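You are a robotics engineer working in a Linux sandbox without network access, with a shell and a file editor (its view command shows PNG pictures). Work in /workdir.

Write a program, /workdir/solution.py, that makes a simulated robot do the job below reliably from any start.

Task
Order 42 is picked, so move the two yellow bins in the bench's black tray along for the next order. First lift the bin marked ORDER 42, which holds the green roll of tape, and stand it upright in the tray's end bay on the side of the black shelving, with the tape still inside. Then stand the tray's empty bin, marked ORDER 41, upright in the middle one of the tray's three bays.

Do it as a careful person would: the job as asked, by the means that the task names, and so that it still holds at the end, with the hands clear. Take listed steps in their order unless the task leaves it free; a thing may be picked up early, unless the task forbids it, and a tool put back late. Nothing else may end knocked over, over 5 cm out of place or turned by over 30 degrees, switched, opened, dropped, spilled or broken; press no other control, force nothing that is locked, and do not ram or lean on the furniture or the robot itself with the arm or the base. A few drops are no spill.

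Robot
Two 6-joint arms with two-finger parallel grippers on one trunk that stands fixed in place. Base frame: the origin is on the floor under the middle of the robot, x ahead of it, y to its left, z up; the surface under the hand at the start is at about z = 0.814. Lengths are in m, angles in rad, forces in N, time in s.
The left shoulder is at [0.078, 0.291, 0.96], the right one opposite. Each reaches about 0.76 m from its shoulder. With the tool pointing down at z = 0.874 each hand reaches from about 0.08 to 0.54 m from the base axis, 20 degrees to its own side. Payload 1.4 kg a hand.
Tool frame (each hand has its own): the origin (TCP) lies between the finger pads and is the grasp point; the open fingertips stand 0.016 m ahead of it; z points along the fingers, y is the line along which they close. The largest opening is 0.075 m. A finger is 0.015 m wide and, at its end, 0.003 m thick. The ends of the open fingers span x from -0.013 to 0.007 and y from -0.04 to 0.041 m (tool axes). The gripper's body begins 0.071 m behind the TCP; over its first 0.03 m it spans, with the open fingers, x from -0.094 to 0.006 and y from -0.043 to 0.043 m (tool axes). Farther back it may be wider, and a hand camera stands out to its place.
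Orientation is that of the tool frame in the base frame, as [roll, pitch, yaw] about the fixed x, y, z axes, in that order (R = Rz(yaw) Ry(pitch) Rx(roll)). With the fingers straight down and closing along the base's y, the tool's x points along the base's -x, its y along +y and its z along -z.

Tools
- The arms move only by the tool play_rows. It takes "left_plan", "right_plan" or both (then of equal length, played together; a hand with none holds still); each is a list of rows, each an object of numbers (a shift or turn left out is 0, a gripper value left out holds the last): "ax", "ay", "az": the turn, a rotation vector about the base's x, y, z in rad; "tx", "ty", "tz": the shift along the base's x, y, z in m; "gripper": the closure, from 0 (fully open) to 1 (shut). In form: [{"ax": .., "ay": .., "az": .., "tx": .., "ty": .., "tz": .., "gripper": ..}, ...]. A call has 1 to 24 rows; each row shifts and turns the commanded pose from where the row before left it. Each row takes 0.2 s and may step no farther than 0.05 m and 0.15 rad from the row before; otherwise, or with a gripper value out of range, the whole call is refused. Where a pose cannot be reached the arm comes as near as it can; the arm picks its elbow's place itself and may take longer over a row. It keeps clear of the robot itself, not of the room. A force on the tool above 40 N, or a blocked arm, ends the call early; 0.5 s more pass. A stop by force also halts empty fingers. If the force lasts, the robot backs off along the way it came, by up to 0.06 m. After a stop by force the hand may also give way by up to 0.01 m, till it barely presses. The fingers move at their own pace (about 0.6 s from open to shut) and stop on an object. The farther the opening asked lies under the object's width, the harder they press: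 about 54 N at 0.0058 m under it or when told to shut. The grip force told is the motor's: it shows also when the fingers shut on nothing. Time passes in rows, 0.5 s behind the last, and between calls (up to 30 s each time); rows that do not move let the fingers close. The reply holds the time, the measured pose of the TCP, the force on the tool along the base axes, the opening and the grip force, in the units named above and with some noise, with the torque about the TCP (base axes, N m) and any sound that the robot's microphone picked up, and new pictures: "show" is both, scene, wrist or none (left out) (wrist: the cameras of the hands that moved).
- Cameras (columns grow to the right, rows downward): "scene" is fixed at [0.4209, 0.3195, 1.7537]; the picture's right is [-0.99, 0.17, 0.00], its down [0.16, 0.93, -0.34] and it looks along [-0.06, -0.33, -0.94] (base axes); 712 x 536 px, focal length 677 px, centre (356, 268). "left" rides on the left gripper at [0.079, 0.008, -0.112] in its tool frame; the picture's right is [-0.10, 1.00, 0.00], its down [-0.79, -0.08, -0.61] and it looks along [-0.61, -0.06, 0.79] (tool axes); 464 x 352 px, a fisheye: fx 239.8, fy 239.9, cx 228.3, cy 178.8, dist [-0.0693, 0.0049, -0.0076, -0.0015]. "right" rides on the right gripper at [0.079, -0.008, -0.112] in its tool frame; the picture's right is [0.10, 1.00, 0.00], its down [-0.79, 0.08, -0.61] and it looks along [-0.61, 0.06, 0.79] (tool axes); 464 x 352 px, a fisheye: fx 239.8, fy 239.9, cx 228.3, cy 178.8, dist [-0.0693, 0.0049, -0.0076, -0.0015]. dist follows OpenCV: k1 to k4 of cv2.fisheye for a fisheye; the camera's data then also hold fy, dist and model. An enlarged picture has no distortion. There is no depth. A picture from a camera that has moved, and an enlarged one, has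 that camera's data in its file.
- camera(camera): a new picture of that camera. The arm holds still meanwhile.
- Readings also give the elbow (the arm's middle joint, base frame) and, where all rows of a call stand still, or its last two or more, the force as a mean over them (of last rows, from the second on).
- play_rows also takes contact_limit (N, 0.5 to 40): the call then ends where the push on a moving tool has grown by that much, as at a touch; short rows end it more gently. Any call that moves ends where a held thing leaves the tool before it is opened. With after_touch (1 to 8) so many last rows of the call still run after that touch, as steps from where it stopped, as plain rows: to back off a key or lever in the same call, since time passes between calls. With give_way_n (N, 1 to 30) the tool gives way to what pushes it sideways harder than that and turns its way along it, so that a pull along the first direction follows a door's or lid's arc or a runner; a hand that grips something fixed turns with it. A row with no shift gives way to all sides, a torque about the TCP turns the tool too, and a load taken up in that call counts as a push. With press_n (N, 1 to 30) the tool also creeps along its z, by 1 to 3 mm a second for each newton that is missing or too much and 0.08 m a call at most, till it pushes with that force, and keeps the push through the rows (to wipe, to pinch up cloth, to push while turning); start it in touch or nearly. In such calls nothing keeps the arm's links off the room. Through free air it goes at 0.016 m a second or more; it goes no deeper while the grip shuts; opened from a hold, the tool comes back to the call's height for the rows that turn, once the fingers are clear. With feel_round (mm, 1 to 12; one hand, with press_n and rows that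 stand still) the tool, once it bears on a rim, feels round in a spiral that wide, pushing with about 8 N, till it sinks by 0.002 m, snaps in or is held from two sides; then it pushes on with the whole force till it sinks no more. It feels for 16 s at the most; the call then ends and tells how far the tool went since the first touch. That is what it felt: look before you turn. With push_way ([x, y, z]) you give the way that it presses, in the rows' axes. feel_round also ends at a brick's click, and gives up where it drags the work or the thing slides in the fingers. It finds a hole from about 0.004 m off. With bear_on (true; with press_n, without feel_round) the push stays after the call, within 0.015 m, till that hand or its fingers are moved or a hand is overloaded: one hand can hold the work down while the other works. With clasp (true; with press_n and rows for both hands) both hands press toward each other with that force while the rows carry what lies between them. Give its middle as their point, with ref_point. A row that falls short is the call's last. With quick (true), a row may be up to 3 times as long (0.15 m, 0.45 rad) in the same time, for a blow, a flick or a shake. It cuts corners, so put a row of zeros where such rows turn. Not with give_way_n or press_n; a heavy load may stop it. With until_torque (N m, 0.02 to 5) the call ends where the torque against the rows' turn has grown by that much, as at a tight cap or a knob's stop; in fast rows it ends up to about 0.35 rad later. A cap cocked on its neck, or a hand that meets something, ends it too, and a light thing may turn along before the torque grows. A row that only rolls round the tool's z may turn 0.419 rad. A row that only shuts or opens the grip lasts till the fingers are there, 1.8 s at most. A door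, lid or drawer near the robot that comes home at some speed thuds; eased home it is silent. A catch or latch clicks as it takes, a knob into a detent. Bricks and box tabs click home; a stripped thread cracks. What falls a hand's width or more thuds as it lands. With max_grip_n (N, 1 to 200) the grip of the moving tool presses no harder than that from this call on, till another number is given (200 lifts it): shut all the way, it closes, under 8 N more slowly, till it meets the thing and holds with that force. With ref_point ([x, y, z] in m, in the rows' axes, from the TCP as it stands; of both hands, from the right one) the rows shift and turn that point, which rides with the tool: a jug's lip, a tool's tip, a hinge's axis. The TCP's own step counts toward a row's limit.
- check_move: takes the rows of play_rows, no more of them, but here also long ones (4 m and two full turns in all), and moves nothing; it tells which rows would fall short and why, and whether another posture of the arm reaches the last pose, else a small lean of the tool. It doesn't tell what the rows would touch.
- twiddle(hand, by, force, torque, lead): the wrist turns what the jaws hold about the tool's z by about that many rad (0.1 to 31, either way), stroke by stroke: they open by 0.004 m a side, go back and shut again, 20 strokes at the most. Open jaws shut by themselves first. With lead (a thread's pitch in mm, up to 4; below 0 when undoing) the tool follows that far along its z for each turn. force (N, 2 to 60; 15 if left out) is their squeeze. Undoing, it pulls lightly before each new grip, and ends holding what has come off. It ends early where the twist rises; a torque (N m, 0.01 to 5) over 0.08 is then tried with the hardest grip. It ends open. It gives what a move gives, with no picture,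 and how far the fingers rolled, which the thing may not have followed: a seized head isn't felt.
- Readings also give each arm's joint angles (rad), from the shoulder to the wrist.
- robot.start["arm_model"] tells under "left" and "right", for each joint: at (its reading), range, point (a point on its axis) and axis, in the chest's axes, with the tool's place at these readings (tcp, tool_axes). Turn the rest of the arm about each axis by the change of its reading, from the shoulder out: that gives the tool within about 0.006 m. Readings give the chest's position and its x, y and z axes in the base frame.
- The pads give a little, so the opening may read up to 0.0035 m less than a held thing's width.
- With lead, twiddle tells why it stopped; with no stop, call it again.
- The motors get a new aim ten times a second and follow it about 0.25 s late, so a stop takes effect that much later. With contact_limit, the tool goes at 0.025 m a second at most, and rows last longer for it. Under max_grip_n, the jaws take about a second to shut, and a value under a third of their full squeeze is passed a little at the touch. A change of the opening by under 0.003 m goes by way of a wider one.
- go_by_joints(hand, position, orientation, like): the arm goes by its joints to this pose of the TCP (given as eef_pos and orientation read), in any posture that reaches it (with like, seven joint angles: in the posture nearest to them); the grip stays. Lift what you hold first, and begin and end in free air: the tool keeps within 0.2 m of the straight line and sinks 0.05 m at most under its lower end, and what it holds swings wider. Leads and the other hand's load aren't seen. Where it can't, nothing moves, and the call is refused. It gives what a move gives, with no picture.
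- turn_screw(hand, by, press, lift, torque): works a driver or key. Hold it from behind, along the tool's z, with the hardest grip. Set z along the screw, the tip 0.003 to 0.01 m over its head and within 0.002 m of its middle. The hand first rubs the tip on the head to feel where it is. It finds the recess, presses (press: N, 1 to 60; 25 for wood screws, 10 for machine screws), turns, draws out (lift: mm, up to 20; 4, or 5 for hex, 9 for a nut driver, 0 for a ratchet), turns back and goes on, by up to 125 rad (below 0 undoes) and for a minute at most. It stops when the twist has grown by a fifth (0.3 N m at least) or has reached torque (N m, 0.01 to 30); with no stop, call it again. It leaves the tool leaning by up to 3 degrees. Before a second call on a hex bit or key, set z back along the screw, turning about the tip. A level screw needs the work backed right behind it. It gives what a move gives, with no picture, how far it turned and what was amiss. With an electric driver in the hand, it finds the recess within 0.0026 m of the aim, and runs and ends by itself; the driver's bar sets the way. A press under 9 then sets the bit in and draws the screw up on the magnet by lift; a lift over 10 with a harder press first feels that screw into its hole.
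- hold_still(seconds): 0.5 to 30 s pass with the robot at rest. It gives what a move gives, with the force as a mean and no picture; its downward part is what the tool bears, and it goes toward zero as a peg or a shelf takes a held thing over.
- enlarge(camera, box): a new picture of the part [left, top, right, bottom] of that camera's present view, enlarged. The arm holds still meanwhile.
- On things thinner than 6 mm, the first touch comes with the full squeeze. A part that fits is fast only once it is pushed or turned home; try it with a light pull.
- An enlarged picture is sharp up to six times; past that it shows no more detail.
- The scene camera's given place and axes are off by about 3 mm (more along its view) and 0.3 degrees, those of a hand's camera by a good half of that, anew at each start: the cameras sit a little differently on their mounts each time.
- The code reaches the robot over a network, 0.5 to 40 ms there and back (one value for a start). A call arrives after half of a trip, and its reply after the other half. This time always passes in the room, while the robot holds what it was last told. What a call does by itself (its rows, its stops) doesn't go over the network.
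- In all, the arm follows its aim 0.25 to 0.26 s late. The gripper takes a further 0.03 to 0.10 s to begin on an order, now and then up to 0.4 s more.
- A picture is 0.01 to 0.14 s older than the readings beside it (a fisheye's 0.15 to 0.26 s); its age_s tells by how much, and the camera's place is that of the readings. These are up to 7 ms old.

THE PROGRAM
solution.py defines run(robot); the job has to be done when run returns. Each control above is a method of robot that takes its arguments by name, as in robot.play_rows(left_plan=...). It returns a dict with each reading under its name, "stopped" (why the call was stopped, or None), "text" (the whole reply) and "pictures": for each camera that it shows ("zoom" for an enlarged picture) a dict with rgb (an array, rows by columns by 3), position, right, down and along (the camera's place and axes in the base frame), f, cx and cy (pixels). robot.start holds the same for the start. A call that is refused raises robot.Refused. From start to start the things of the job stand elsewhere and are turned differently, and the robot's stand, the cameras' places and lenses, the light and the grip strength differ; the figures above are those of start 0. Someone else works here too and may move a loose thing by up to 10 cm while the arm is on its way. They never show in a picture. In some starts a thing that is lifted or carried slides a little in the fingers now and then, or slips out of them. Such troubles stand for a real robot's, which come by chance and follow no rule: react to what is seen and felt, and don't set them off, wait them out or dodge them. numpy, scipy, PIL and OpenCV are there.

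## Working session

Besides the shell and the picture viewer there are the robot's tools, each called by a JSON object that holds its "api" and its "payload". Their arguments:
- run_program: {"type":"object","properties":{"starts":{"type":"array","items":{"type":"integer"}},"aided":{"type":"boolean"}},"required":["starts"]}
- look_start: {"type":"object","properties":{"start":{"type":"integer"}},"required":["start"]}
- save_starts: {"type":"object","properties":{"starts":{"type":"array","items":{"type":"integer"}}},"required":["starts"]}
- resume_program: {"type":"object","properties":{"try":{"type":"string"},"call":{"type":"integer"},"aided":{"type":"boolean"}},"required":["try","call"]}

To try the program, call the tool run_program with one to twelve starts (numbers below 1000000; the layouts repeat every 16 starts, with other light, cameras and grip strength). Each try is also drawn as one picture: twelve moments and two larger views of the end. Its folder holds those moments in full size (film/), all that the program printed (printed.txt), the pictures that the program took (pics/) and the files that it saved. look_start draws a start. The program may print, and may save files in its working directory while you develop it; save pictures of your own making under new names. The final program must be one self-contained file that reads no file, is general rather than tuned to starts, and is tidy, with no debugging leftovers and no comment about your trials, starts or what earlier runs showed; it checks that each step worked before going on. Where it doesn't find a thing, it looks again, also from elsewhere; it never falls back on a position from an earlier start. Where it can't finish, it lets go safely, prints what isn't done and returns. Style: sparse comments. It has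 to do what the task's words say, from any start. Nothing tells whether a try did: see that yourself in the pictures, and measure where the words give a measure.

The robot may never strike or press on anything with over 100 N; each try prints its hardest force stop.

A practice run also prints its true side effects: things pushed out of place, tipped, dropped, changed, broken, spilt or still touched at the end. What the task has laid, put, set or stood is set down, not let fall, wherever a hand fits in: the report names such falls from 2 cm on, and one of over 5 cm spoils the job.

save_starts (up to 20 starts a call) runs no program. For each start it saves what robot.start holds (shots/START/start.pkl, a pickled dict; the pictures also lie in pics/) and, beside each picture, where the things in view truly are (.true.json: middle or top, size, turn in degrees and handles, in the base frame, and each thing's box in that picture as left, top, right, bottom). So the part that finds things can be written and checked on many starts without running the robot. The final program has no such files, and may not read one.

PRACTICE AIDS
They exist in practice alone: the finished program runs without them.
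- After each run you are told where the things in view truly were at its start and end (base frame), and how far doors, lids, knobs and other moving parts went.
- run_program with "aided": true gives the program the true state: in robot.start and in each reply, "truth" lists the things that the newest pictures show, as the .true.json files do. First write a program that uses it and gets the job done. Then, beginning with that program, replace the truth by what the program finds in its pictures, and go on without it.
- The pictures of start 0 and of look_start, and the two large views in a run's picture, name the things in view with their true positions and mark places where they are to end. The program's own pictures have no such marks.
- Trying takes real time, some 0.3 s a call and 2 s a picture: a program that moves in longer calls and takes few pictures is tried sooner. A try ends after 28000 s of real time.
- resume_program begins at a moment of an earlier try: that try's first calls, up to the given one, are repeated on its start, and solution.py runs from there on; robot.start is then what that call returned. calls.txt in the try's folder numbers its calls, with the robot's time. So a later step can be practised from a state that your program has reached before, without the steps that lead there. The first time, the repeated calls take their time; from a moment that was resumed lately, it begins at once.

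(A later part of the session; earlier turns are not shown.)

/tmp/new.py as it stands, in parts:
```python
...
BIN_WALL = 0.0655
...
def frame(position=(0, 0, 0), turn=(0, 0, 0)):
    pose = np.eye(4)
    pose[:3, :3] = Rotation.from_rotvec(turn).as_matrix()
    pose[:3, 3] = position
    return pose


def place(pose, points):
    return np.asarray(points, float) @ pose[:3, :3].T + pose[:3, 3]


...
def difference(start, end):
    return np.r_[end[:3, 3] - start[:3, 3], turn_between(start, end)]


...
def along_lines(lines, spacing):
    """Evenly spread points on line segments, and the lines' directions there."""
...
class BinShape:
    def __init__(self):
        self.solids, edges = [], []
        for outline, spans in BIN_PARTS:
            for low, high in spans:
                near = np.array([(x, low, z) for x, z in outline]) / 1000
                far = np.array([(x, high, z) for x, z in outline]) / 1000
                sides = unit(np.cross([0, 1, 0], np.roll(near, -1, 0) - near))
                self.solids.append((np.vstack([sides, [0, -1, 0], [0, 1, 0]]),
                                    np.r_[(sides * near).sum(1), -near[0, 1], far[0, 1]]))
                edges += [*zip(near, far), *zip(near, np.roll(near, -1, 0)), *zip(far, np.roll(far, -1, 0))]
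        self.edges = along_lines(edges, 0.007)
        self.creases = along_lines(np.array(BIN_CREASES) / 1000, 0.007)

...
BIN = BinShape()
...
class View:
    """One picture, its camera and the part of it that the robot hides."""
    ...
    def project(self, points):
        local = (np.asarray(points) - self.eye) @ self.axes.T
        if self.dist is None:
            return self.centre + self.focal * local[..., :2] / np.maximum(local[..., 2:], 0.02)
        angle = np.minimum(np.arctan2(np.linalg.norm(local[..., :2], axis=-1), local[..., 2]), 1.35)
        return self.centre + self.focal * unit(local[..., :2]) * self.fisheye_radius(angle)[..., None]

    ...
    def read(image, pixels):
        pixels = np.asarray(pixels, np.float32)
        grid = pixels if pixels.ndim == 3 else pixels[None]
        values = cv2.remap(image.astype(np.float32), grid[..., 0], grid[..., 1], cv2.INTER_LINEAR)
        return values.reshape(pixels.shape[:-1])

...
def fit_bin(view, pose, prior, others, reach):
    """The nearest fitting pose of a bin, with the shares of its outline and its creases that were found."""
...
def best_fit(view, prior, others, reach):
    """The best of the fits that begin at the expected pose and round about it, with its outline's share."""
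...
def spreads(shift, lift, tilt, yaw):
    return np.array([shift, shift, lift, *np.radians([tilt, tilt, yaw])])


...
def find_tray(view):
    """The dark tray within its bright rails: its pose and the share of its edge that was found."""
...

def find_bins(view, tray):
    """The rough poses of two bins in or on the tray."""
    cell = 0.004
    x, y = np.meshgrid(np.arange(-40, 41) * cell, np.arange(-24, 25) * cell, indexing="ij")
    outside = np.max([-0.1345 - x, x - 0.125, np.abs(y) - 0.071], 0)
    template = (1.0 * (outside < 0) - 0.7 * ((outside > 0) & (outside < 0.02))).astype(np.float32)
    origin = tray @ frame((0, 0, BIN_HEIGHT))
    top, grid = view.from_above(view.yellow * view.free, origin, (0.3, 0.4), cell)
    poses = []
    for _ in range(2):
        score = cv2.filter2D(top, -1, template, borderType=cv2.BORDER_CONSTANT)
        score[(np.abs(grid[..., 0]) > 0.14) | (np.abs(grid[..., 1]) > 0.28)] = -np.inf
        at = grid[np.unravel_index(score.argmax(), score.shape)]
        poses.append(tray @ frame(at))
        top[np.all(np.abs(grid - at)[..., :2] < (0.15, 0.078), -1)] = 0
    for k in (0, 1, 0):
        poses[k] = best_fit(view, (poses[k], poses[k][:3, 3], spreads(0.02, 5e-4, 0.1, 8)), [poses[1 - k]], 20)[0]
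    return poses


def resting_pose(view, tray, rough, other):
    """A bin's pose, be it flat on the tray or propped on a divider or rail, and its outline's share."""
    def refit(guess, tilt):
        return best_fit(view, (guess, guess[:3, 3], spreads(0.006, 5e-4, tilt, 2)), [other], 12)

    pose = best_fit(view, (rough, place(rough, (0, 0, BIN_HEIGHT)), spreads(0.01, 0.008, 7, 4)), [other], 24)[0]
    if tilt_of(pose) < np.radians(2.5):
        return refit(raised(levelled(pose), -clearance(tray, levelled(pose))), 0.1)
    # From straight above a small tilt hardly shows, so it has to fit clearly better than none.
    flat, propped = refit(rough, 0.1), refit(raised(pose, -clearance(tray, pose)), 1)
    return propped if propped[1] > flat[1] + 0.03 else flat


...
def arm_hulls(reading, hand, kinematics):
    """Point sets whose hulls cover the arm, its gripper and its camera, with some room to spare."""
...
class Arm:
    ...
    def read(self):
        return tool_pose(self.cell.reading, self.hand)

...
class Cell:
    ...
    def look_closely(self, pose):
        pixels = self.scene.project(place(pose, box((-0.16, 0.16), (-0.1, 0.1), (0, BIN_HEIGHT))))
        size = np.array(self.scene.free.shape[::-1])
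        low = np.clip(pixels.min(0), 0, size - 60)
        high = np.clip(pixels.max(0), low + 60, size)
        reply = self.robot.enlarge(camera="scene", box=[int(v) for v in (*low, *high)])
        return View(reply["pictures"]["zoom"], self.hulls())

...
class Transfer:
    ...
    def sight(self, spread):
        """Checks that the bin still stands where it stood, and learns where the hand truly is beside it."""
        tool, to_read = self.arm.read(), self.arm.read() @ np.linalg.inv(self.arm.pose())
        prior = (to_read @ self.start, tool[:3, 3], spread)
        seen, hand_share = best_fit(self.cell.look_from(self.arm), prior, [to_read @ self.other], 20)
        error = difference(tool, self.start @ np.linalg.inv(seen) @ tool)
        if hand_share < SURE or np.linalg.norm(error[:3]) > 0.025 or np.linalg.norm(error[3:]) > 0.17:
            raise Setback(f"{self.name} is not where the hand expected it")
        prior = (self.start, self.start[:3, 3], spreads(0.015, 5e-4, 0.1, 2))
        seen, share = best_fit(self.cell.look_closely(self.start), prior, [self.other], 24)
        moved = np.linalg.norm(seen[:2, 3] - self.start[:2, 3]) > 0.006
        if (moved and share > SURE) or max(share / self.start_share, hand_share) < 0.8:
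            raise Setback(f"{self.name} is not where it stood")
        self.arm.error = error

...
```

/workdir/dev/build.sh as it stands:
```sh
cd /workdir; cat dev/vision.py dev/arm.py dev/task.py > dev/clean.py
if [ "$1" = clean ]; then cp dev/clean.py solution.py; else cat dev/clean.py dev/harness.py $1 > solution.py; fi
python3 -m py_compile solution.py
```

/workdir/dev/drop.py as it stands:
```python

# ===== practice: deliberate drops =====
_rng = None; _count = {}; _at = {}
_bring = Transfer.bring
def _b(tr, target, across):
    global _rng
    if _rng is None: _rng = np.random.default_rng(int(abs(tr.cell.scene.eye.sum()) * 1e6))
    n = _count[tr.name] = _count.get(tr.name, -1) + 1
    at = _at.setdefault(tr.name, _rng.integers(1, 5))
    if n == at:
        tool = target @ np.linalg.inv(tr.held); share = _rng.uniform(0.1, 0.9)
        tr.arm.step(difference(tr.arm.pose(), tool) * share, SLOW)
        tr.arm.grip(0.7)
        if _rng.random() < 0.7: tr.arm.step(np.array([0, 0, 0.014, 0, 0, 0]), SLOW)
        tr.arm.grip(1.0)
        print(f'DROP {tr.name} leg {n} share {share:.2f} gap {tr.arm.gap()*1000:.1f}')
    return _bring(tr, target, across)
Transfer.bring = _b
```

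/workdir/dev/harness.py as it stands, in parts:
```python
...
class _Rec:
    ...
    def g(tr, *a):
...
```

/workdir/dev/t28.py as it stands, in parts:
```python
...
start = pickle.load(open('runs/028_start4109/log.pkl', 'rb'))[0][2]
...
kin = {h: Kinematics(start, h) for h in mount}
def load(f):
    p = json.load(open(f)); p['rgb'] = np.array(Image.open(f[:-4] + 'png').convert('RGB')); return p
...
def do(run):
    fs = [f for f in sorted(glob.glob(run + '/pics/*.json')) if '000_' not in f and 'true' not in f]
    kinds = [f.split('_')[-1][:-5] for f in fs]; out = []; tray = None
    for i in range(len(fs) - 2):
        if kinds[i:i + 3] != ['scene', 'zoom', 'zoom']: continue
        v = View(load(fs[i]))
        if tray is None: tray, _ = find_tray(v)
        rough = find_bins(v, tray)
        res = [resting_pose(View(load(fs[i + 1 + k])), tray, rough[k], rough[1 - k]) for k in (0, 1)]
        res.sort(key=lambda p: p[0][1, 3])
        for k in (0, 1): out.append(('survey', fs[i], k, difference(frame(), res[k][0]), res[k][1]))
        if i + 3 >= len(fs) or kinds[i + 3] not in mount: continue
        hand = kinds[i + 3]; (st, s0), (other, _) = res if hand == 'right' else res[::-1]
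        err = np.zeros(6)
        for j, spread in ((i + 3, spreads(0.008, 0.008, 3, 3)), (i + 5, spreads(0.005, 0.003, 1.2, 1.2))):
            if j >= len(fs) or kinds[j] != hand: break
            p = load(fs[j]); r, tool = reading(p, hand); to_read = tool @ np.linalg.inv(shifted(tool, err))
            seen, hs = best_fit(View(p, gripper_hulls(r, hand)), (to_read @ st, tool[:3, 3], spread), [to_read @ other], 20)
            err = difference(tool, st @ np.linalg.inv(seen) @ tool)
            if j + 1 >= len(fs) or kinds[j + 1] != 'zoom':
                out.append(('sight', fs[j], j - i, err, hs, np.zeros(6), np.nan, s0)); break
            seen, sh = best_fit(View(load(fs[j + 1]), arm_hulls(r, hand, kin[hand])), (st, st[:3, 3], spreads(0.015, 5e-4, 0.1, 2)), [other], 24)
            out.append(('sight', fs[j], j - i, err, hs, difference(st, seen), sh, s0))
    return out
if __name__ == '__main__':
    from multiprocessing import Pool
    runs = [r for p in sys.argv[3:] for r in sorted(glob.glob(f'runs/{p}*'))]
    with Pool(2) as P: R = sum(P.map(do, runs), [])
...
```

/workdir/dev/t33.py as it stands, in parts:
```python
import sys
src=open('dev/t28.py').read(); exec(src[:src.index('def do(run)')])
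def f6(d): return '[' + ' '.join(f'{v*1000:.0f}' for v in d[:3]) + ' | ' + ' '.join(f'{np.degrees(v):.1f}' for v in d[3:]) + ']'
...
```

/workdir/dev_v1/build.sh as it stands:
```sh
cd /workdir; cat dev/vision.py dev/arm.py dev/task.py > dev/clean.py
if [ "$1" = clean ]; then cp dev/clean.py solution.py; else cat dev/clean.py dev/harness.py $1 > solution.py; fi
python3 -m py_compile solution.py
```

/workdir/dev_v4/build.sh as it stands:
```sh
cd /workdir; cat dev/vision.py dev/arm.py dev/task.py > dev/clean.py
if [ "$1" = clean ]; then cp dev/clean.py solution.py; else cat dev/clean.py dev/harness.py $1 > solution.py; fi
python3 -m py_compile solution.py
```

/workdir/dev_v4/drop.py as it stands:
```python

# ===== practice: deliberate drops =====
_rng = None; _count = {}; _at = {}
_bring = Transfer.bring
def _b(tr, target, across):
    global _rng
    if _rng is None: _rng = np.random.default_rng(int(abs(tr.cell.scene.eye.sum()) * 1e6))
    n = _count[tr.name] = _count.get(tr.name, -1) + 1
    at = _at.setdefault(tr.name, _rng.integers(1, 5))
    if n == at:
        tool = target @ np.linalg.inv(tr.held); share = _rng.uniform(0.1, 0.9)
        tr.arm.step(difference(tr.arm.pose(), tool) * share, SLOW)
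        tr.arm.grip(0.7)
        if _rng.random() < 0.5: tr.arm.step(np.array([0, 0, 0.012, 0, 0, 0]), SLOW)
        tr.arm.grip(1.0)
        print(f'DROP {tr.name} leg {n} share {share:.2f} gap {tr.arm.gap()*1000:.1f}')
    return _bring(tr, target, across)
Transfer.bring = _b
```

View /tmp/m.png

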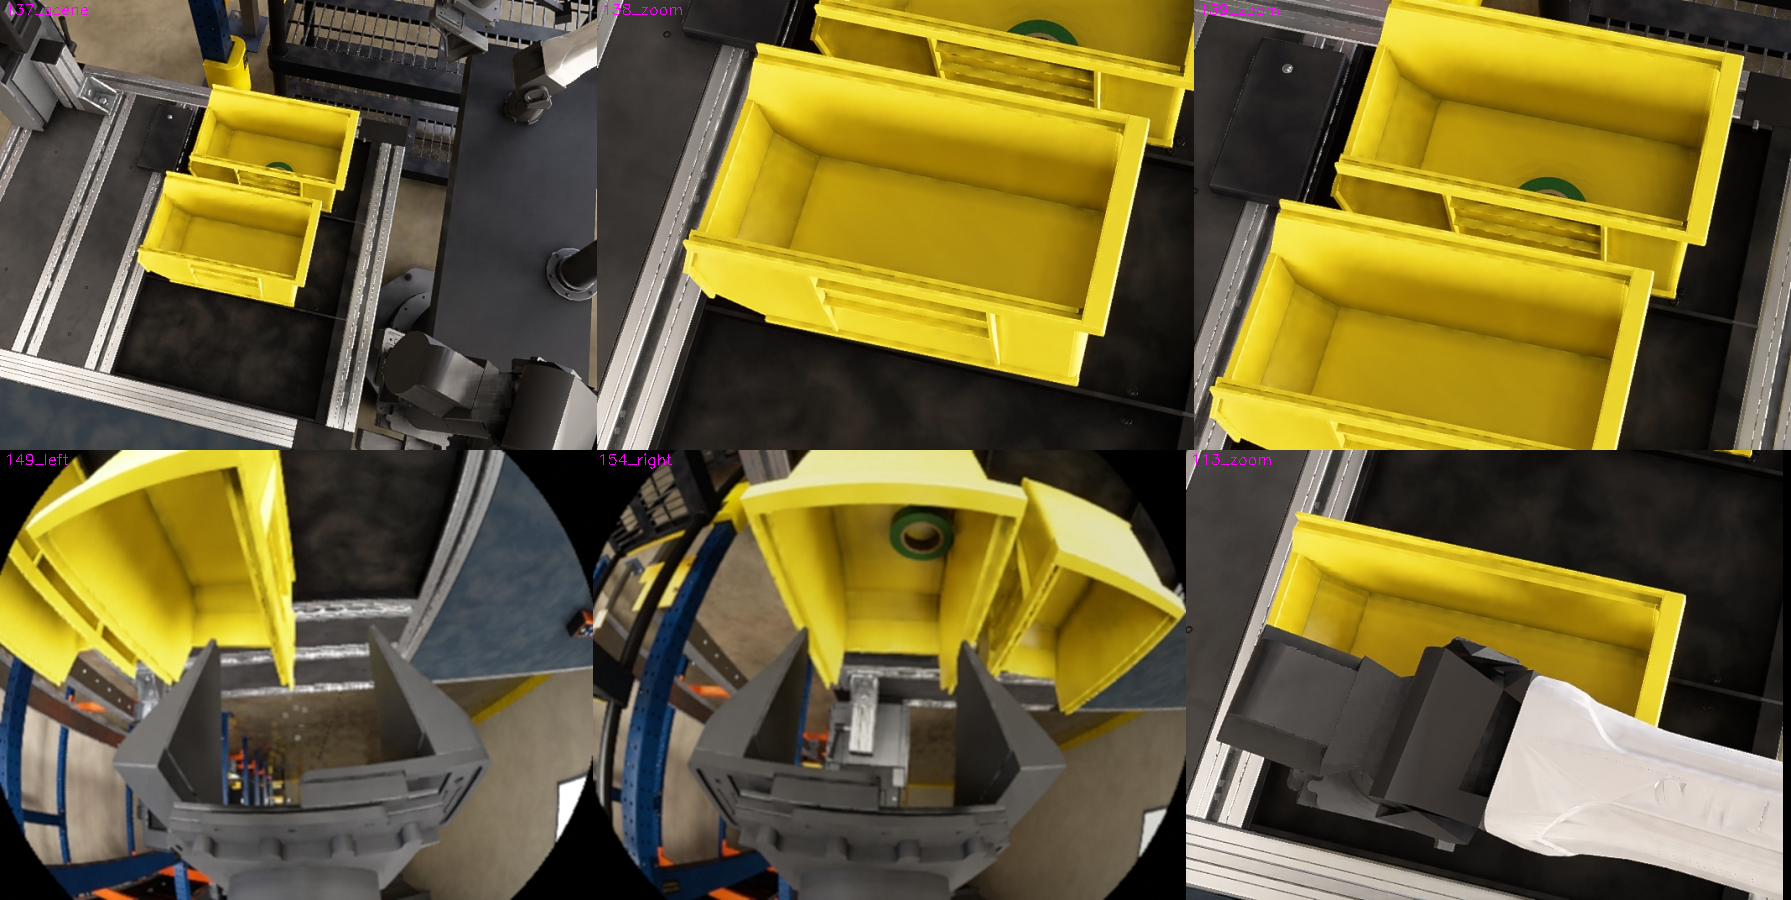

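```bash
cd /workdir; cp dev/clean.py dev/clean_v6.py; python3 - <<'EOF'
p='dev/vision.py'; s=open(p).read()
old=s[s.index('def find_bins'):s.index('def resting_pose')]
new='''def find_bins(view, tray):
    """The rough poses of two bins in or on the tray: those whose silhouettes together cover the yellow best."""
    gain = ((view.yellow - 0.4) * view.free)[::4, ::4]
    spots = np.array([(x, y, 0) for x in np.arange(-0.1, 0.101, 0.01) for y in np.arange(-0.24, 0.241, 0.01)])
    masks = np.zeros((len(spots), *gain.shape), np.uint8)
    for mask, spot in zip(masks, spots):
        corners = view.project(place(tray, BIN.corners + spot)) / 4
        cv2.fillConvexPoly(mask, cv2.convexHull(np.rint(corners).astype(np.int32)), 1)
    used = masks.any(0)
    masks = masks[:, used].astype(np.float32)
    shared = (masks * gain[used]) @ masks.T
    score = shared.diagonal()[:, None] + shared.diagonal() - shared
    score[np.abs(spots[:, None, 1] - spots[:, 1]) < 2 * BIN_WALL] = -np.inf
    poses = [tray @ frame(spots[k]) for k in np.unravel_index(score.argmax(), score.shape)]
    for k in (0, 1, 0):
        poses[k] = best_fit(view, (poses[k], poses[k][:3, 3], spreads(0.02, 5e-4, 0.1, 8)), [poses[1 - k]], 20)[0]
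    return poses


'''
s=s.replace(old,new)
s=s.replace('''        self.edges = along_lines(edges, 0.007)
''','''        self.corners = np.unique(np.reshape(edges, (-1, 3)), axis=0)
        self.edges = along_lines(edges, 0.007)
''')
open(p,'w').write(s)
p='dev/task.py'; s=open(p).read()
old='''        prior = (self.start, self.start[:3, 3], spreads(0.015, 5e-4, 0.1, 2))
        seen, share = best_fit(self.cell.look_closely(self.start), prior, [self.other], 24)
'''
new='''        # To the hand a shifted bin looks like an error of its own, so the view from above decides.
        view = self.cell.look_closely(self.start)
        fits = [best_fit(view, (guess, guess[:3, 3], spreads(0.015, 5e-4, 0.1, 2)), [self.other], 24)
                for guess in (self.start, frame((*-error[:2], 0)) @ self.start)]
        seen, share = max(fits, key=lambda fit: fit[1])
'''
assert old in s
s=s.replace(old,new); open(p,'w').write(s)
EOF
cat dev/vision.py dev/arm.py dev/task.py > /tmp/new.py; time python3 dev/t33.py /tmp/new.py
cat > dev/t34.py <<'EOF'
import sys,time
src=open('dev/t28.py').read(); exec(src[:src.index('def do(run)')])
old={}; exec(open('dev/clean_v6.py').read(), old)
def do(run):
    fs = [f for f in sorted(glob.glob(run + '/pics/*_scene.json')) if '000_' not in f]
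    out=[]; tray=None
    for f in fs:
        v=View(load(f))
        if tray is None: tray,_=find_tray(v)
        t=time.process_time(); a=sorted(find_bins(v,tray),key=lambda p:p[1,3]); t=time.process_time()-t
        b=sorted(old['find_bins'](v,tray),key=lambda p:p[1,3])
        sa=[fit_bin(v,a[k],(a[k],a[k][:3,3],spreads(1e-5,1e-5,1e-3,1e-3)),[a[1-k]],3)[1] for k in (0,1)]
        sb=[fit_bin(v,b[k],(b[k],b[k][:3,3],spreads(1e-5,1e-5,1e-3,1e-3)),[b[1-k]],3)[1] for k in (0,1)]
        out.append((f,[difference(p,q) for p,q in zip(b,a)],sb,sa,t))
    return out
if __name__ == '__main__':
    from multiprocessing import Pool
    runs = [r for p in sys.argv[2:] for r in sorted(glob.glob(f'runs/{p}*'))]
    with Pool(2) as P: R=sum(P.map(do, runs, 1), [])
    print(len(R),'time',np.percentile([r[4] for r in R],[50,100]))
    for f,d,sb,sa,t in R:
        if max(np.linalg.norm(x[:3]) for x in d)>0.004 or min(sa)<0.75: print(f[5:],[(x[:2]*1000).round().tolist()+[round(float(np.degrees(x[5])),1)] for x in d],'old',np.round(sb,2),'new',np.round(sa,2))
EOF
```

```text
117 rough [487 -99 814 | 0.0 0.0 0.6] -8.982646460662966e-05
free [487 -97 818 | 0.6 -1.9 1.3] 0.9 -0.0003143573721607149 0.0039850028805495895
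rest [486 -99 814 | 0.0 0.0 0.5] 0.8529411764705882 8.593292348308777e-06 green 0.00041829687
117 rough [515 84 814 | 0.0 -0.0 0.3] -3.5819872649417886e-05
free [515 86 820 | 6.8 0.1 0.9] 0.9682539682539683 -0.001462158373251375 0.0056671564242950345
rest [514 87 821 | 6.8 0.3 0.9] 0.96875 -0.00033054996583659416 green 0.0
[{'name': 'parts bin', 'centre': [0.484, -0.103, 0.877], 'size': [0.142, 0.269, 0.127], 'yaw': -90.0, 'tilt': 0, 'foot_top_z': [0.814, 0.941]}, {'name': 'parts bin', 'centre': [0.511, 0.076, 0.884], 'size': [0.142, 0.269, 0.127], 'yaw': -89.0, 'tilt': 6, 'foot_top_z': [0.814, 0.955]}, {'name': 'insulating tape', 'centre': [0.47, -0.074, 0.827], 'size': [0.062, 0.062, 0.019], 'yaw': -92.0, 'tilt': 0, 'foot_top_z': [0.818, 0.837]}]
122 rough [487 -99 814 | 0.0 0.0 0.5] -7.467265327368122e-05
free [487 -97 818 | 0.7 -1.8 1.3] 0.9 -0.0006771667574423205 0.0036245678964394214
rest [486 -100 814 | 0.0 0.0 0.4] 0.8529411764705882 1.2117772024916726e-05 green 0.00041859376
122 rough [515 84 814 | 0.0 -0.0 0.3] -3.839267556396612e-05
free [514 87 822 | 6.9 0.3 0.8] 0.9574468085106383 -6.670986681565124e-05 -0.006444841323922866
rest [514 87 822 | 6.9 0.3 0.8] 0.9574468085106383 -4.6388802828724145e-05 green 0.0
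[{'name': 'parts bin', 'centre': [0.484, -0.103, 0.877], 'size': [0.142, 0.269, 0.127], 'yaw': -90.0, 'tilt': 0, 'foot_top_z': [0.814, 0.941]}, {'name': 'parts bin', 'centre': [0.511, 0.076, 0.884], 'size': [0.142, 0.269, 0.127], 'yaw': -89.0, 'tilt': 6, 'foot_top_z': [0.814, 0.955]}, {'name': 'insulating tape', 'centre': [0.47, -0.074, 0.827], 'size': [0.062, 0.062, 0.019], 'yaw': -92.0, 'tilt': 0, 'foot_top_z': [0.818, 0.837]}]
real	0m6.999s
user	0m6.832s
sys	0m0.164s
```

```bash
cd /workdir; time python3 dev/t34.py /tmp/new.py 019 020 023 024 028 029 030 031
```

```text
375 time [0.34133692 1.38315993]
020_start3201/pics/155_scene.json [[-0.0, -0.0, -0.0], [-0.0, -0.0, -0.0]] old [0.98 0.6 ] new [0.99 0.6 ]
020_start3208/pics/135_scene.json [[-0.0, 0.0, -0.0], [-0.0, -0.0, 0.0]] old [0.99 0.61] new [0.99 0.61]
020_start3210/pics/090_scene.json [[0.0, 0.0, -0.0], [0.0, 0.0, 0.0]] old [1.   0.71] new [1.  0.7]
024_start4102/pics/067_scene.json [[0.0, 0.0, -0.0], [-0.0, -0.0, 0.0]] old [0.73 1.  ] new [0.73 1.  ]
024_start4103/pics/048_scene.json [[0.0, 0.0, 0.0], [0.0, 0.0, 0.0]] old [0.79 0.98] new [0.75 0.98]
024_start4104/pics/050_scene.json [[-0.0, 0.0, 0.0], [0.0, 0.0, 0.0]] old [0.49 0.98] new [0.5  0.98]
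024_start4104/pics/135_scene.json [[0.0, 0.0, -0.0], [0.0, 0.0, -0.0]] old [0.99 0.6 ] new [0.99 0.6 ]
024_start4109/pics/048_scene.json [[0.0, -0.0, 0.0], [-0.0, 0.0, -0.0]] old [0.62 1.  ] new [0.63 1.  ]
024_start4111/pics/049_scene.json [[-0.0, -4.0, 3.3], [-0.0, -0.0, -0.0]] old [0.11 1.  ] new [0.04 1.  ]
024_start4111/pics/056_scene.json [[37.0, 19.0, -7.2], [-0.0, -0.0, 0.0]] old [0.12 1.  ] new [0.09 1.  ]
024_start4111/pics/062_scene.json [[35.0, -26.0, 3.4], [-0.0, -0.0, 0.0]] old [0.03 1.  ] new [0.17 1.  ]
024_start4111/pics/075_scene.json [[47.0, -17.0, 3.9], [-0.0, -0.0, -0.0]] old [0.03 1.  ] new [0.17 1.  ]
028_start4100/pics/043_scene.json [[-0.0, -0.0, -0.0], [-0.0, -0.0, 0.0]] old [0.47 0.98] new [0.49 0.98]
028_start4105/pics/050_scene.json [[-0.0, 0.0, -0.0], [0.0, -0.0, -0.0]] old [0.58 0.99] new [0.58 0.99]
028_start4106/pics/048_scene.json [[-0.0, -0.0, 0.0], [-0.0, 0.0, 0.0]] old [0.57 0.99] new [0.58 0.99]
028_start4107/pics/060_scene.json [[0.0, 0.0, -0.0], [-0.0, 0.0, 0.0]] old [0.55 0.99] new [0.55 0.99]
028_start4107/pics/170_scene.json [[0.0, 0.0, -0.0], [0.0, -0.0, 0.0]] old [1.   0.67] new [1.   0.67]
028_start4108/pics/136_scene.json [[-0.0, 0.0, -0.0], [-0.0, -0.0, -0.0]] old [1.   0.65] new [1.   0.64]
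028_start4109/pics/049_scene.json [[0.0, -0.0, 0.0], [-0.0, -0.0, -0.0]] old [0.62 1.  ] new [0.6 1. ]
028_start4110/pics/055_scene.json [[-0.0, -0.0, 0.0], [-0.0, 0.0, -0.0]] old [0.57 1.  ] new [0.57 1.  ]
028_start4110/pics/147_scene.json [[-0.0, -0.0, -0.0], [0.0, -0.0, -0.0]] old [1.   0.51] new [1.  0.5]
028_start4111/pics/052_scene.json [[-0.0, 0.0, -0.0], [-0.0, -0.0, 0.0]] old [0.51 1.  ] new [0.51 1.  ]
028_start4114/pics/050_scene.json [[0.0, -0.0, 0.0], [0.0, 0.0, 0.0]] old [0.62 0.98] new [0.63 0.98]
031_start5603/pics/051_scene.json [[0.0, 0.0, 0.0], [0.0, -0.0, -0.0]] old [0.75 1.  ] new [0.75 1.  ]
031_start5603/pics/130_scene.json [[0.0, 0.0, -0.0], [0.0, -0.0, 0.0]] old [0.99 0.72] new [0.93 0.71]
031_start5604/pics/048_scene.json [[0.0, 0.0, 0.0], [0.0, 0.0, 0.0]] old [0.55 1.  ] new [0.55 1.  ]
031_start5604/pics/137_scene.json [[-6.0, -65.0, 6.5], [0.0, 0.0, -0.1]] old [0.32 0.85] new [0.86 0.82]
031_start5604/pics/142_scene.json [[-1.0, -65.0, 1.8], [0.0, 0.0, -0.1]] old [0.38 0.84] new [0.86 0.83]
031_start5604/pics/147_scene.json [[-6.0, -65.0, 6.6], [0.0, 0.0, -0.1]] old [0.33 0.84] new [0.86 0.82]
031_start5604/pics/160_scene.json [[-1.0, -66.0, 2.3], [0.0, 0.0, -0.1]] old [0.37 0.85] new [0.86 0.82]
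031_start5605/pics/045_scene.json [[0.0, -0.0, -0.1], [-0.0, -0.0, -0.0]] old [0.56 0.99] new [0.57 0.99]
031_start5606/pics/142_scene.json [[0.0, 0.0, 0.0], [-0.0, 0.0, 0.0]] old [1.   0.65] new [1.   0.64]
031_start5607/pics/062_scene.json [[-0.0, -0.0, -0.2], [0.0, 0.0, 0.0]] old [0.55 1.  ] new [0.55 1.  ]
031_start5607/pics/099_scene.json [[0.0, 0.0, -0.0], [0.0, 0.0, -0.0]] old [0.63 1.  ] new [0.63 1.  ]
031_start5607/pics/186_scene.json [[0.0, 0.0, -0.0], [-0.0, -0.0, 0.0]] old [1.   0.65] new [1.   0.64]
031_start5608/pics/048_scene.json [[0.0, -0.0, -0.0], [-0.0, 0.0, 0.0]] old [0.51 1.  ] new [0.51 1.  ]
031_start5608/pics/135_scene.json [[-0.0, 0.0, 0.0], [-0.0, -0.0, -0.0]] old [0.99 0.7 ] new [0.99 0.71]
031_start5609/pics/041_scene.json [[-0.0, 0.0, -0.0], [0.0, 0.0, 0.0]] old [0.6 1. ] new [0.62 1.  ]
031_start5609/pics/132_scene.json [[0.0, 0.0, -0.0], [0.0, -0.0, -0.1]] old [0.99 0.55] new [0.99 0.6 ]
031_start5610/pics/045_scene.json [[-0.0, 0.0, 0.0], [0.0, -0.0, -0.0]] old [0.53 1.  ] new [0.52 1.  ]
031_start5611/pics/176_scene.json [[-0.0, 0.0, 0.0], [-0.0, -0.0, -0.0]] old [1.   0.63] new [1.   0.65]
real	3m17.074s
user	6m16.986s
sys	0m7.080s
```

```bash
cd /workdir; python3 - <<'EOF'
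s=open('dev/t28.py').read()
old=s[s.index("            seen, sh = best_fit(View(load(fs[j + 1])"):s.index("    return out")]
new='''            vv = View(load(fs[j + 1]), arm_hulls(r, hand, kin[hand]))
            (seen, sh), (seen2, sh2) = [best_fit(vv, (g, g[:3, 3], spreads(0.015, 5e-4, 0.1, 2)), [other], 24) for g in (st, frame((*-err[:2], 0)) @ st)]
            out.append(('sight', fs[j], j - i, err, hs, difference(st, seen), sh, s0, difference(st, seen2), sh2))
'''
open('dev/t35.py','w').write(s.replace(old,new))
EOF
time python3 dev/t35.py /tmp/new.py /tmp/new7.pkl 019 020 023 024 028 029 030 031; python3 - <<'EOF'
import pickle,numpy as np
R=pickle.load(open('/tmp/new7.pkl','rb'))
def f6(d): return '[' + ' '.join(f'{v*1000:.0f}' for v in d[:3]) + ' | ' + ' '.join(f'{np.degrees(v):.1f}' for v in d[3:]) + ']'
n=0
for r in R:
    if r[0]=='sight' and len(r)>8:
        n+=1
        hs,sh,s0,sh2=r[4],r[6],r[7],r[9]; mv=np.linalg.norm(r[5][:2]); mv2=np.linalg.norm(r[8][:2])
        if mv>0.003 or mv2>0.003 or abs(sh2-sh)>0.03 or sh/s0<0.88 or np.linalg.norm(r[3][:3])>0.016: print(r[1][5:],r[2],f6(r[3]),f'hs {hs:.2f} s0 {s0:.2f} | sh {sh:.2f} mv {mv*1000:.0f} | sh2 {sh2:.2f} mv2 {mv2*1000:.0f}')
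print(n)
EOF
```

```text
90 1274
019_start2412/pics/053_left.json 3 [1 5 2 | -0.2 -3.8 1.6] hs 0.61 s0 0.00 | sh 0.45 mv 9 | sh2 0.45 mv2 9
019_start2415/pics/013_right.json 5 [-2 -7 -5 | 0.0 1.6 -0.6] hs 0.96 s0 1.00 | sh 0.83 mv 0 | sh2 0.83 mv2 0
020_start3202/pics/056_left.json 3 [-6 -3 6 | -1.5 5.1 -2.5] hs 0.69 s0 0.98 | sh 0.36 mv 36 | sh2 0.44 mv2 51
020_start3205/pics/053_left.json 3 [32 -8 4 | 1.1 -5.2 -0.2] hs 0.90 s0 0.99 | sh 0.27 mv 33 | sh2 0.99 mv2 68
023_start2400/pics/059_left.json 5 [-4 -5 1 | -0.9 -0.3 -0.3] hs 0.99 s0 1.00 | sh 0.85 mv 0 | sh2 0.85 mv2 0
023_start2413/pics/057_left.json 3 [-1 4 -2 | 1.0 0.3 -1.8] hs 0.99 s0 0.97 | sh 0.97 mv 36 | sh2 0.97 mv2 36
023_start4006/pics/007_right.json 3 [11 1 -16 | -2.8 -1.1 1.2] hs 0.85 s0 0.96 | sh 1.00 mv 0 | sh2 1.00 mv2 0
023_start4006/pics/012_right.json 5 [10 -1 -14 | -1.6 -0.7 2.4] hs 0.95 s0 0.96 | sh 1.00 mv 0 | sh2 1.00 mv2 0
024_start4101/pics/153_left.json 3 [-3 6 -15 | -8.2 -1.1 -1.4] hs 0.98 s0 0.91 | sh 0.78 mv 2 | sh2 0.78 mv2 2
024_start4101/pics/158_left.json 5 [-4 -10 -16 | -8.2 -1.2 -1.7] hs 0.96 s0 0.91 | sh 0.81 mv 2 | sh2 0.81 mv2 2
024_start4102/pics/071_right.json 3 [-2 17 15 | -6.9 0.7 2.7] hs 0.98 s0 0.97 | sh 0.70 mv 2 | sh2 0.70 mv2 2
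024_start4102/pics/076_right.json 5 [-3 9 14 | -6.5 0.4 2.8] hs 0.94 s0 0.97 | sh 0.71 mv 2 | sh2 0.71 mv2 2
024_start4102/pics/160_left.json 3 [1 -15 15 | 5.5 0.6 -2.2] hs 0.98 s0 0.84 | sh 0.77 mv 4 | sh2 0.77 mv2 4
024_start4102/pics/165_left.json 5 [1 -10 14 | 5.7 0.8 -2.0] hs 0.98 s0 0.84 | sh 0.76 mv 3 | sh2 0.76 mv2 3
028_start4100/pics/047_right.json 3 [-5 -3 -23 | 9.9 0.0 3.1] hs 0.96 s0 1.00 | sh 0.57 mv 11 | sh2 0.57 mv2 11
028_start4100/pics/052_right.json 5 [-5 9 -25 | 10.6 0.0 3.9] hs 0.97 s0 1.00 | sh 0.54 mv 2 | sh2 0.54 mv2 2
028_start4105/pics/097_left.json 3 [7 -1 -5 | -0.1 2.4 0.1] hs 0.99 s0 0.96 | sh 0.97 mv 3 | sh2 0.97 mv2 3
028_start4105/pics/102_left.json 5 [8 -2 -6 | -0.3 2.5 -0.1] hs 1.00 s0 0.96 | sh 0.97 mv 3 | sh2 0.97 mv2 3
028_start4108/pics/140_left.json 3 [-3 8 -17 | -11.0 -3.5 2.7] hs 0.94 s0 1.00 | sh 0.52 mv 2 | sh2 0.52 mv2 2
028_start4110/pics/007_right.json 3 [16 0 -4 | -2.9 2.1 -1.2] hs 0.94 s0 0.97 | sh 0.96 mv 1 | sh2 0.96 mv2 1
028_start4110/pics/104_left.json 3 [-14 17 1 | 0.5 0.4 -2.1] hs 0.99 s0 0.97 | sh 0.98 mv 30 | sh2 0.98 mv2 30
028_start4112/pics/104_left.json 3 [3 -3 -1 | -1.0 -0.3 -0.6] hs 0.99 s0 0.92 | sh 1.00 mv 4 | sh2 1.00 mv2 4
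028_start4112/pics/109_left.json 5 [4 -3 -1 | -1.1 -0.3 -0.7] hs 0.97 s0 0.92 | sh 0.99 mv 4 | sh2 0.99 mv2 4
028_start4113/pics/063_left.json 3 [20 -4 4 | -2.7 -0.0 0.2] hs 0.98 s0 0.99 | sh 0.99 mv 30 | sh2 0.99 mv2 30
029_start4804/pics/066_left.json 5 [-0 -6 3 | 1.1 -2.6 -1.5] hs 0.73 s0 0.00 | sh 0.97 mv 31 | sh2 0.97 mv2 31
029_start4810/pics/088_left.json 3 [-9 6 -13 | -1.0 1.3 3.1] hs 0.96 s0 0.92 | sh 0.85 mv 1 | sh2 0.85 mv2 1
029_start4811/pics/055_left.json 3 [-19 -9 1 | -1.2 0.5 0.7] hs 0.99 s0 1.00 | sh 0.99 mv 30 | sh2 0.98 mv2 30
030_start4813/pics/072_right.json 3 [6 -2 -15 | 1.5 -0.7 -2.9] hs 0.88 s0 0.81 | sh 0.97 mv 0 | sh2 0.97 mv2 0
031_start5600/pics/050_right.json 3 [3 -13 -11 | 12.4 -1.1 2.4] hs 0.89 s0 0.00 | sh 0.83 mv 1 | sh2 0.83 mv2 1
031_start5602/pics/057_right.json 3 [-4 11 14 | -3.8 -0.6 0.3] hs 0.99 s0 0.94 | sh 0.84 mv 2 | sh2 0.83 mv2 2
031_start5604/pics/052_right.json 3 [-1 -1 6 | 5.4 3.2 -0.8] hs 0.74 s0 0.86 | sh 0.46 mv 6 | sh2 0.46 mv2 6
031_start5604/pics/058_right.json 5 [-6 -7 5 | 7.3 4.5 0.1] hs 0.61 s0 0.86 | sh 0.53 mv 6 | sh2 0.51 mv2 6
031_start5604/pics/092_left.json 3 [-22 -3 4 | 1.2 -2.4 -1.8] hs 0.97 s0 0.00 | sh 0.56 mv 17 | sh2 0.95 mv2 30
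031_start5604/pics/097_left.json 5 [-21 -4 4 | 1.2 -2.4 -1.8] hs 0.99 s0 0.00 | sh 0.53 mv 14 | sh2 0.85 mv2 30
031_start5611/pics/180_left.json 3 [2 -20 14 | 9.9 0.3 0.9] hs 0.98 s0 0.00 | sh 0.58 mv 8 | sh2 0.58 mv2 8
031_start5611/pics/185_left.json 5 [2 -2 15 | 10.4 0.4 1.0] hs 0.96 s0 0.00 | sh 0.61 mv 15 | sh2 0.61 mv2 15
510
real	5m0.720s
user	9m45.201s
sys	0m8.631s
<stdin>:9: RuntimeWarning: divide by zero encountered in scalar divide
```

```bash
cd /workdir; python3 - <<'EOF'
for f in ('dev/t28.py','dev/t35.py'):
    s=open(f).read()
    s=s.replace('''        rough = find_bins(v, tray)
''','''        rough = find_bins(v, tray); z = View(load(fs[i + 1]))
        rough.sort(key=lambda p: np.linalg.norm(z.project(place(p, (0, 0, 0.06))) - np.array(z.free.shape[::-1]) / 2))
''')
    open(f,'w').write(s)
EOF
time python3 dev/t35.py /tmp/new.py /tmp/new7.pkl 019 020 023 024 028 029 030 031; cat > dev/t36.py <<'EOF'
import pickle,numpy as np
R=pickle.load(open('/tmp/new7.pkl','rb'))
def f6(d): return '[' + ' '.join(f'{v*1000:.0f}' for v in d[:3]) + ' | ' + ' '.join(f'{np.degrees(v):.1f}' for v in d[3:]) + ']'
n=0
for r in R:
    if r[0]=='survey' and r[4]<0.85: print('survey',r[1][5:],f6(r[3]),round(r[4],2))
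for r in R:
    if r[0]=='sight' and len(r)>8:
        n+=1
        hs,sh,s0,sh2=r[4],r[6],r[7],r[9]; mv=np.linalg.norm(r[5][:2]); mv2=np.linalg.norm(r[8][:2])
        if mv>0.003 or mv2>0.003 or abs(sh2-sh)>0.03 or sh/s0<0.88 or np.linalg.norm(r[3][:3])>0.016: print(r[1][5:],r[2],f6(r[3]),f'hs {hs:.2f} s0 {s0:.2f} | sh {sh:.2f} mv {mv*1000:.0f} | sh2 {sh2:.2f} mv2 {mv2*1000:.0f}')
print(n)
EOF
python3 dev/t36.py
```

```text
90 1274
survey 019_start2409/pics/003_scene.json [504 17 814 | -0.0 -0.0 0.8] 0.8
survey 019_start2409/pics/055_scene.json [543 -158 814 | -0.0 -0.0 -0.1] 0.85
survey 019_start2409/pics/064_scene.json [543 -158 814 | -0.0 -0.0 -0.1] 0.85
survey 019_start2409/pics/110_scene.json [543 -158 814 | -0.0 -0.0 -0.2] 0.85
survey 019_start2409/pics/110_scene.json [546 9 814 | -0.0 -0.0 0.2] 0.71
survey 019_start2414/pics/101_scene.json [433 -158 814 | 0.0 -0.0 0.3] 0.82
survey 023_start3208/pics/098_scene.json [539 13 814 | -0.0 -0.0 0.2] 0.84
survey 024_start4103/pics/048_scene.json [477 -106 827 | -5.4 0.2 -2.2] 0.81
survey 024_start4103/pics/130_scene.json [493 116 814 | 0.0 0.0 -0.2] 0.78
survey 024_start4111/pics/049_scene.json [337 -225 846 | 3.0 7.4 -4.2] 0.11
survey 024_start4111/pics/056_scene.json [378 -275 814 | 0.0 0.0 7.2] 0.03
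survey 030_start70003/pics/003_scene.json [509 19 814 | -0.0 0.0 0.7] 0.81
survey 030_start70003/pics/050_scene.json [486 -156 814 | 0.0 0.0 0.8] 0.84
survey 030_start70003/pics/050_scene.json [493 195 814 | -0.1 0.0 2.1] 0.83
019_start2412/pics/053_left.json 3 [-0 6 2 | -0.2 -3.9 1.6] hs 0.61 s0 0.98 | sh 0.45 mv 9 | sh2 0.45 mv2 9
020_start3202/pics/056_left.json 3 [-6 -3 6 | -1.5 5.1 -2.5] hs 0.69 s0 0.98 | sh 0.36 mv 36 | sh2 0.44 mv2 51
020_start3205/pics/053_left.json 3 [32 -8 4 | 1.1 -5.2 -0.2] hs 0.90 s0 0.99 | sh 0.27 mv 33 | sh2 0.99 mv2 68
023_start2413/pics/057_left.json 3 [-1 4 -2 | 1.0 0.3 -1.8] hs 0.99 s0 0.97 | sh 0.97 mv 36 | sh2 0.97 mv2 36
023_start4006/pics/007_right.json 3 [11 1 -16 | -2.8 -1.1 1.4] hs 0.85 s0 1.00 | sh 1.00 mv 0 | sh2 1.00 mv2 0
023_start4006/pics/012_right.json 5 [11 -1 -14 | -1.6 -0.7 2.5] hs 0.95 s0 1.00 | sh 1.00 mv 0 | sh2 1.00 mv2 0
028_start4110/pics/007_right.json 3 [17 0 -4 | -2.9 2.1 -1.4] hs 0.94 s0 0.99 | sh 0.96 mv 1 | sh2 0.96 mv2 0
028_start4110/pics/104_left.json 3 [-14 17 1 | 0.5 0.4 -2.1] hs 0.99 s0 0.97 | sh 0.98 mv 30 | sh2 0.98 mv2 30
028_start4113/pics/063_left.json 3 [20 -4 4 | -2.7 -0.0 0.2] hs 0.98 s0 0.99 | sh 0.99 mv 30 | sh2 0.99 mv2 30
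029_start4804/pics/066_left.json 5 [-1 -6 4 | 1.1 -2.5 -1.6] hs 0.72 s0 0.98 | sh 0.97 mv 31 | sh2 0.97 mv2 31
029_start4810/pics/088_left.json 3 [-9 6 -13 | -1.0 1.3 3.1] hs 0.96 s0 0.92 | sh 0.85 mv 1 | sh2 0.85 mv2 1
029_start4811/pics/055_left.json 3 [-19 -9 1 | -1.2 0.5 0.7] hs 0.99 s0 1.00 | sh 0.99 mv 30 | sh2 0.98 mv2 30
030_start4813/pics/072_right.json 3 [6 -2 -15 | 1.5 -0.6 -2.9] hs 0.88 s0 0.97 | sh 0.97 mv 0 | sh2 0.97 mv2 0
031_start5604/pics/092_left.json 3 [-22 -3 4 | 1.2 -2.3 -1.8] hs 0.97 s0 1.00 | sh 0.56 mv 17 | sh2 0.95 mv2 30
031_start5604/pics/097_left.json 5 [-21 -4 4 | 1.2 -2.4 -1.9] hs 0.99 s0 1.00 | sh 0.53 mv 14 | sh2 0.85 mv2 30
510
real	4m53.066s
user	9m24.744s
sys	0m8.786s
```

```bash
cd /workdir; sh dev/build.sh dev/drop.py
```

```text
(no output)
```

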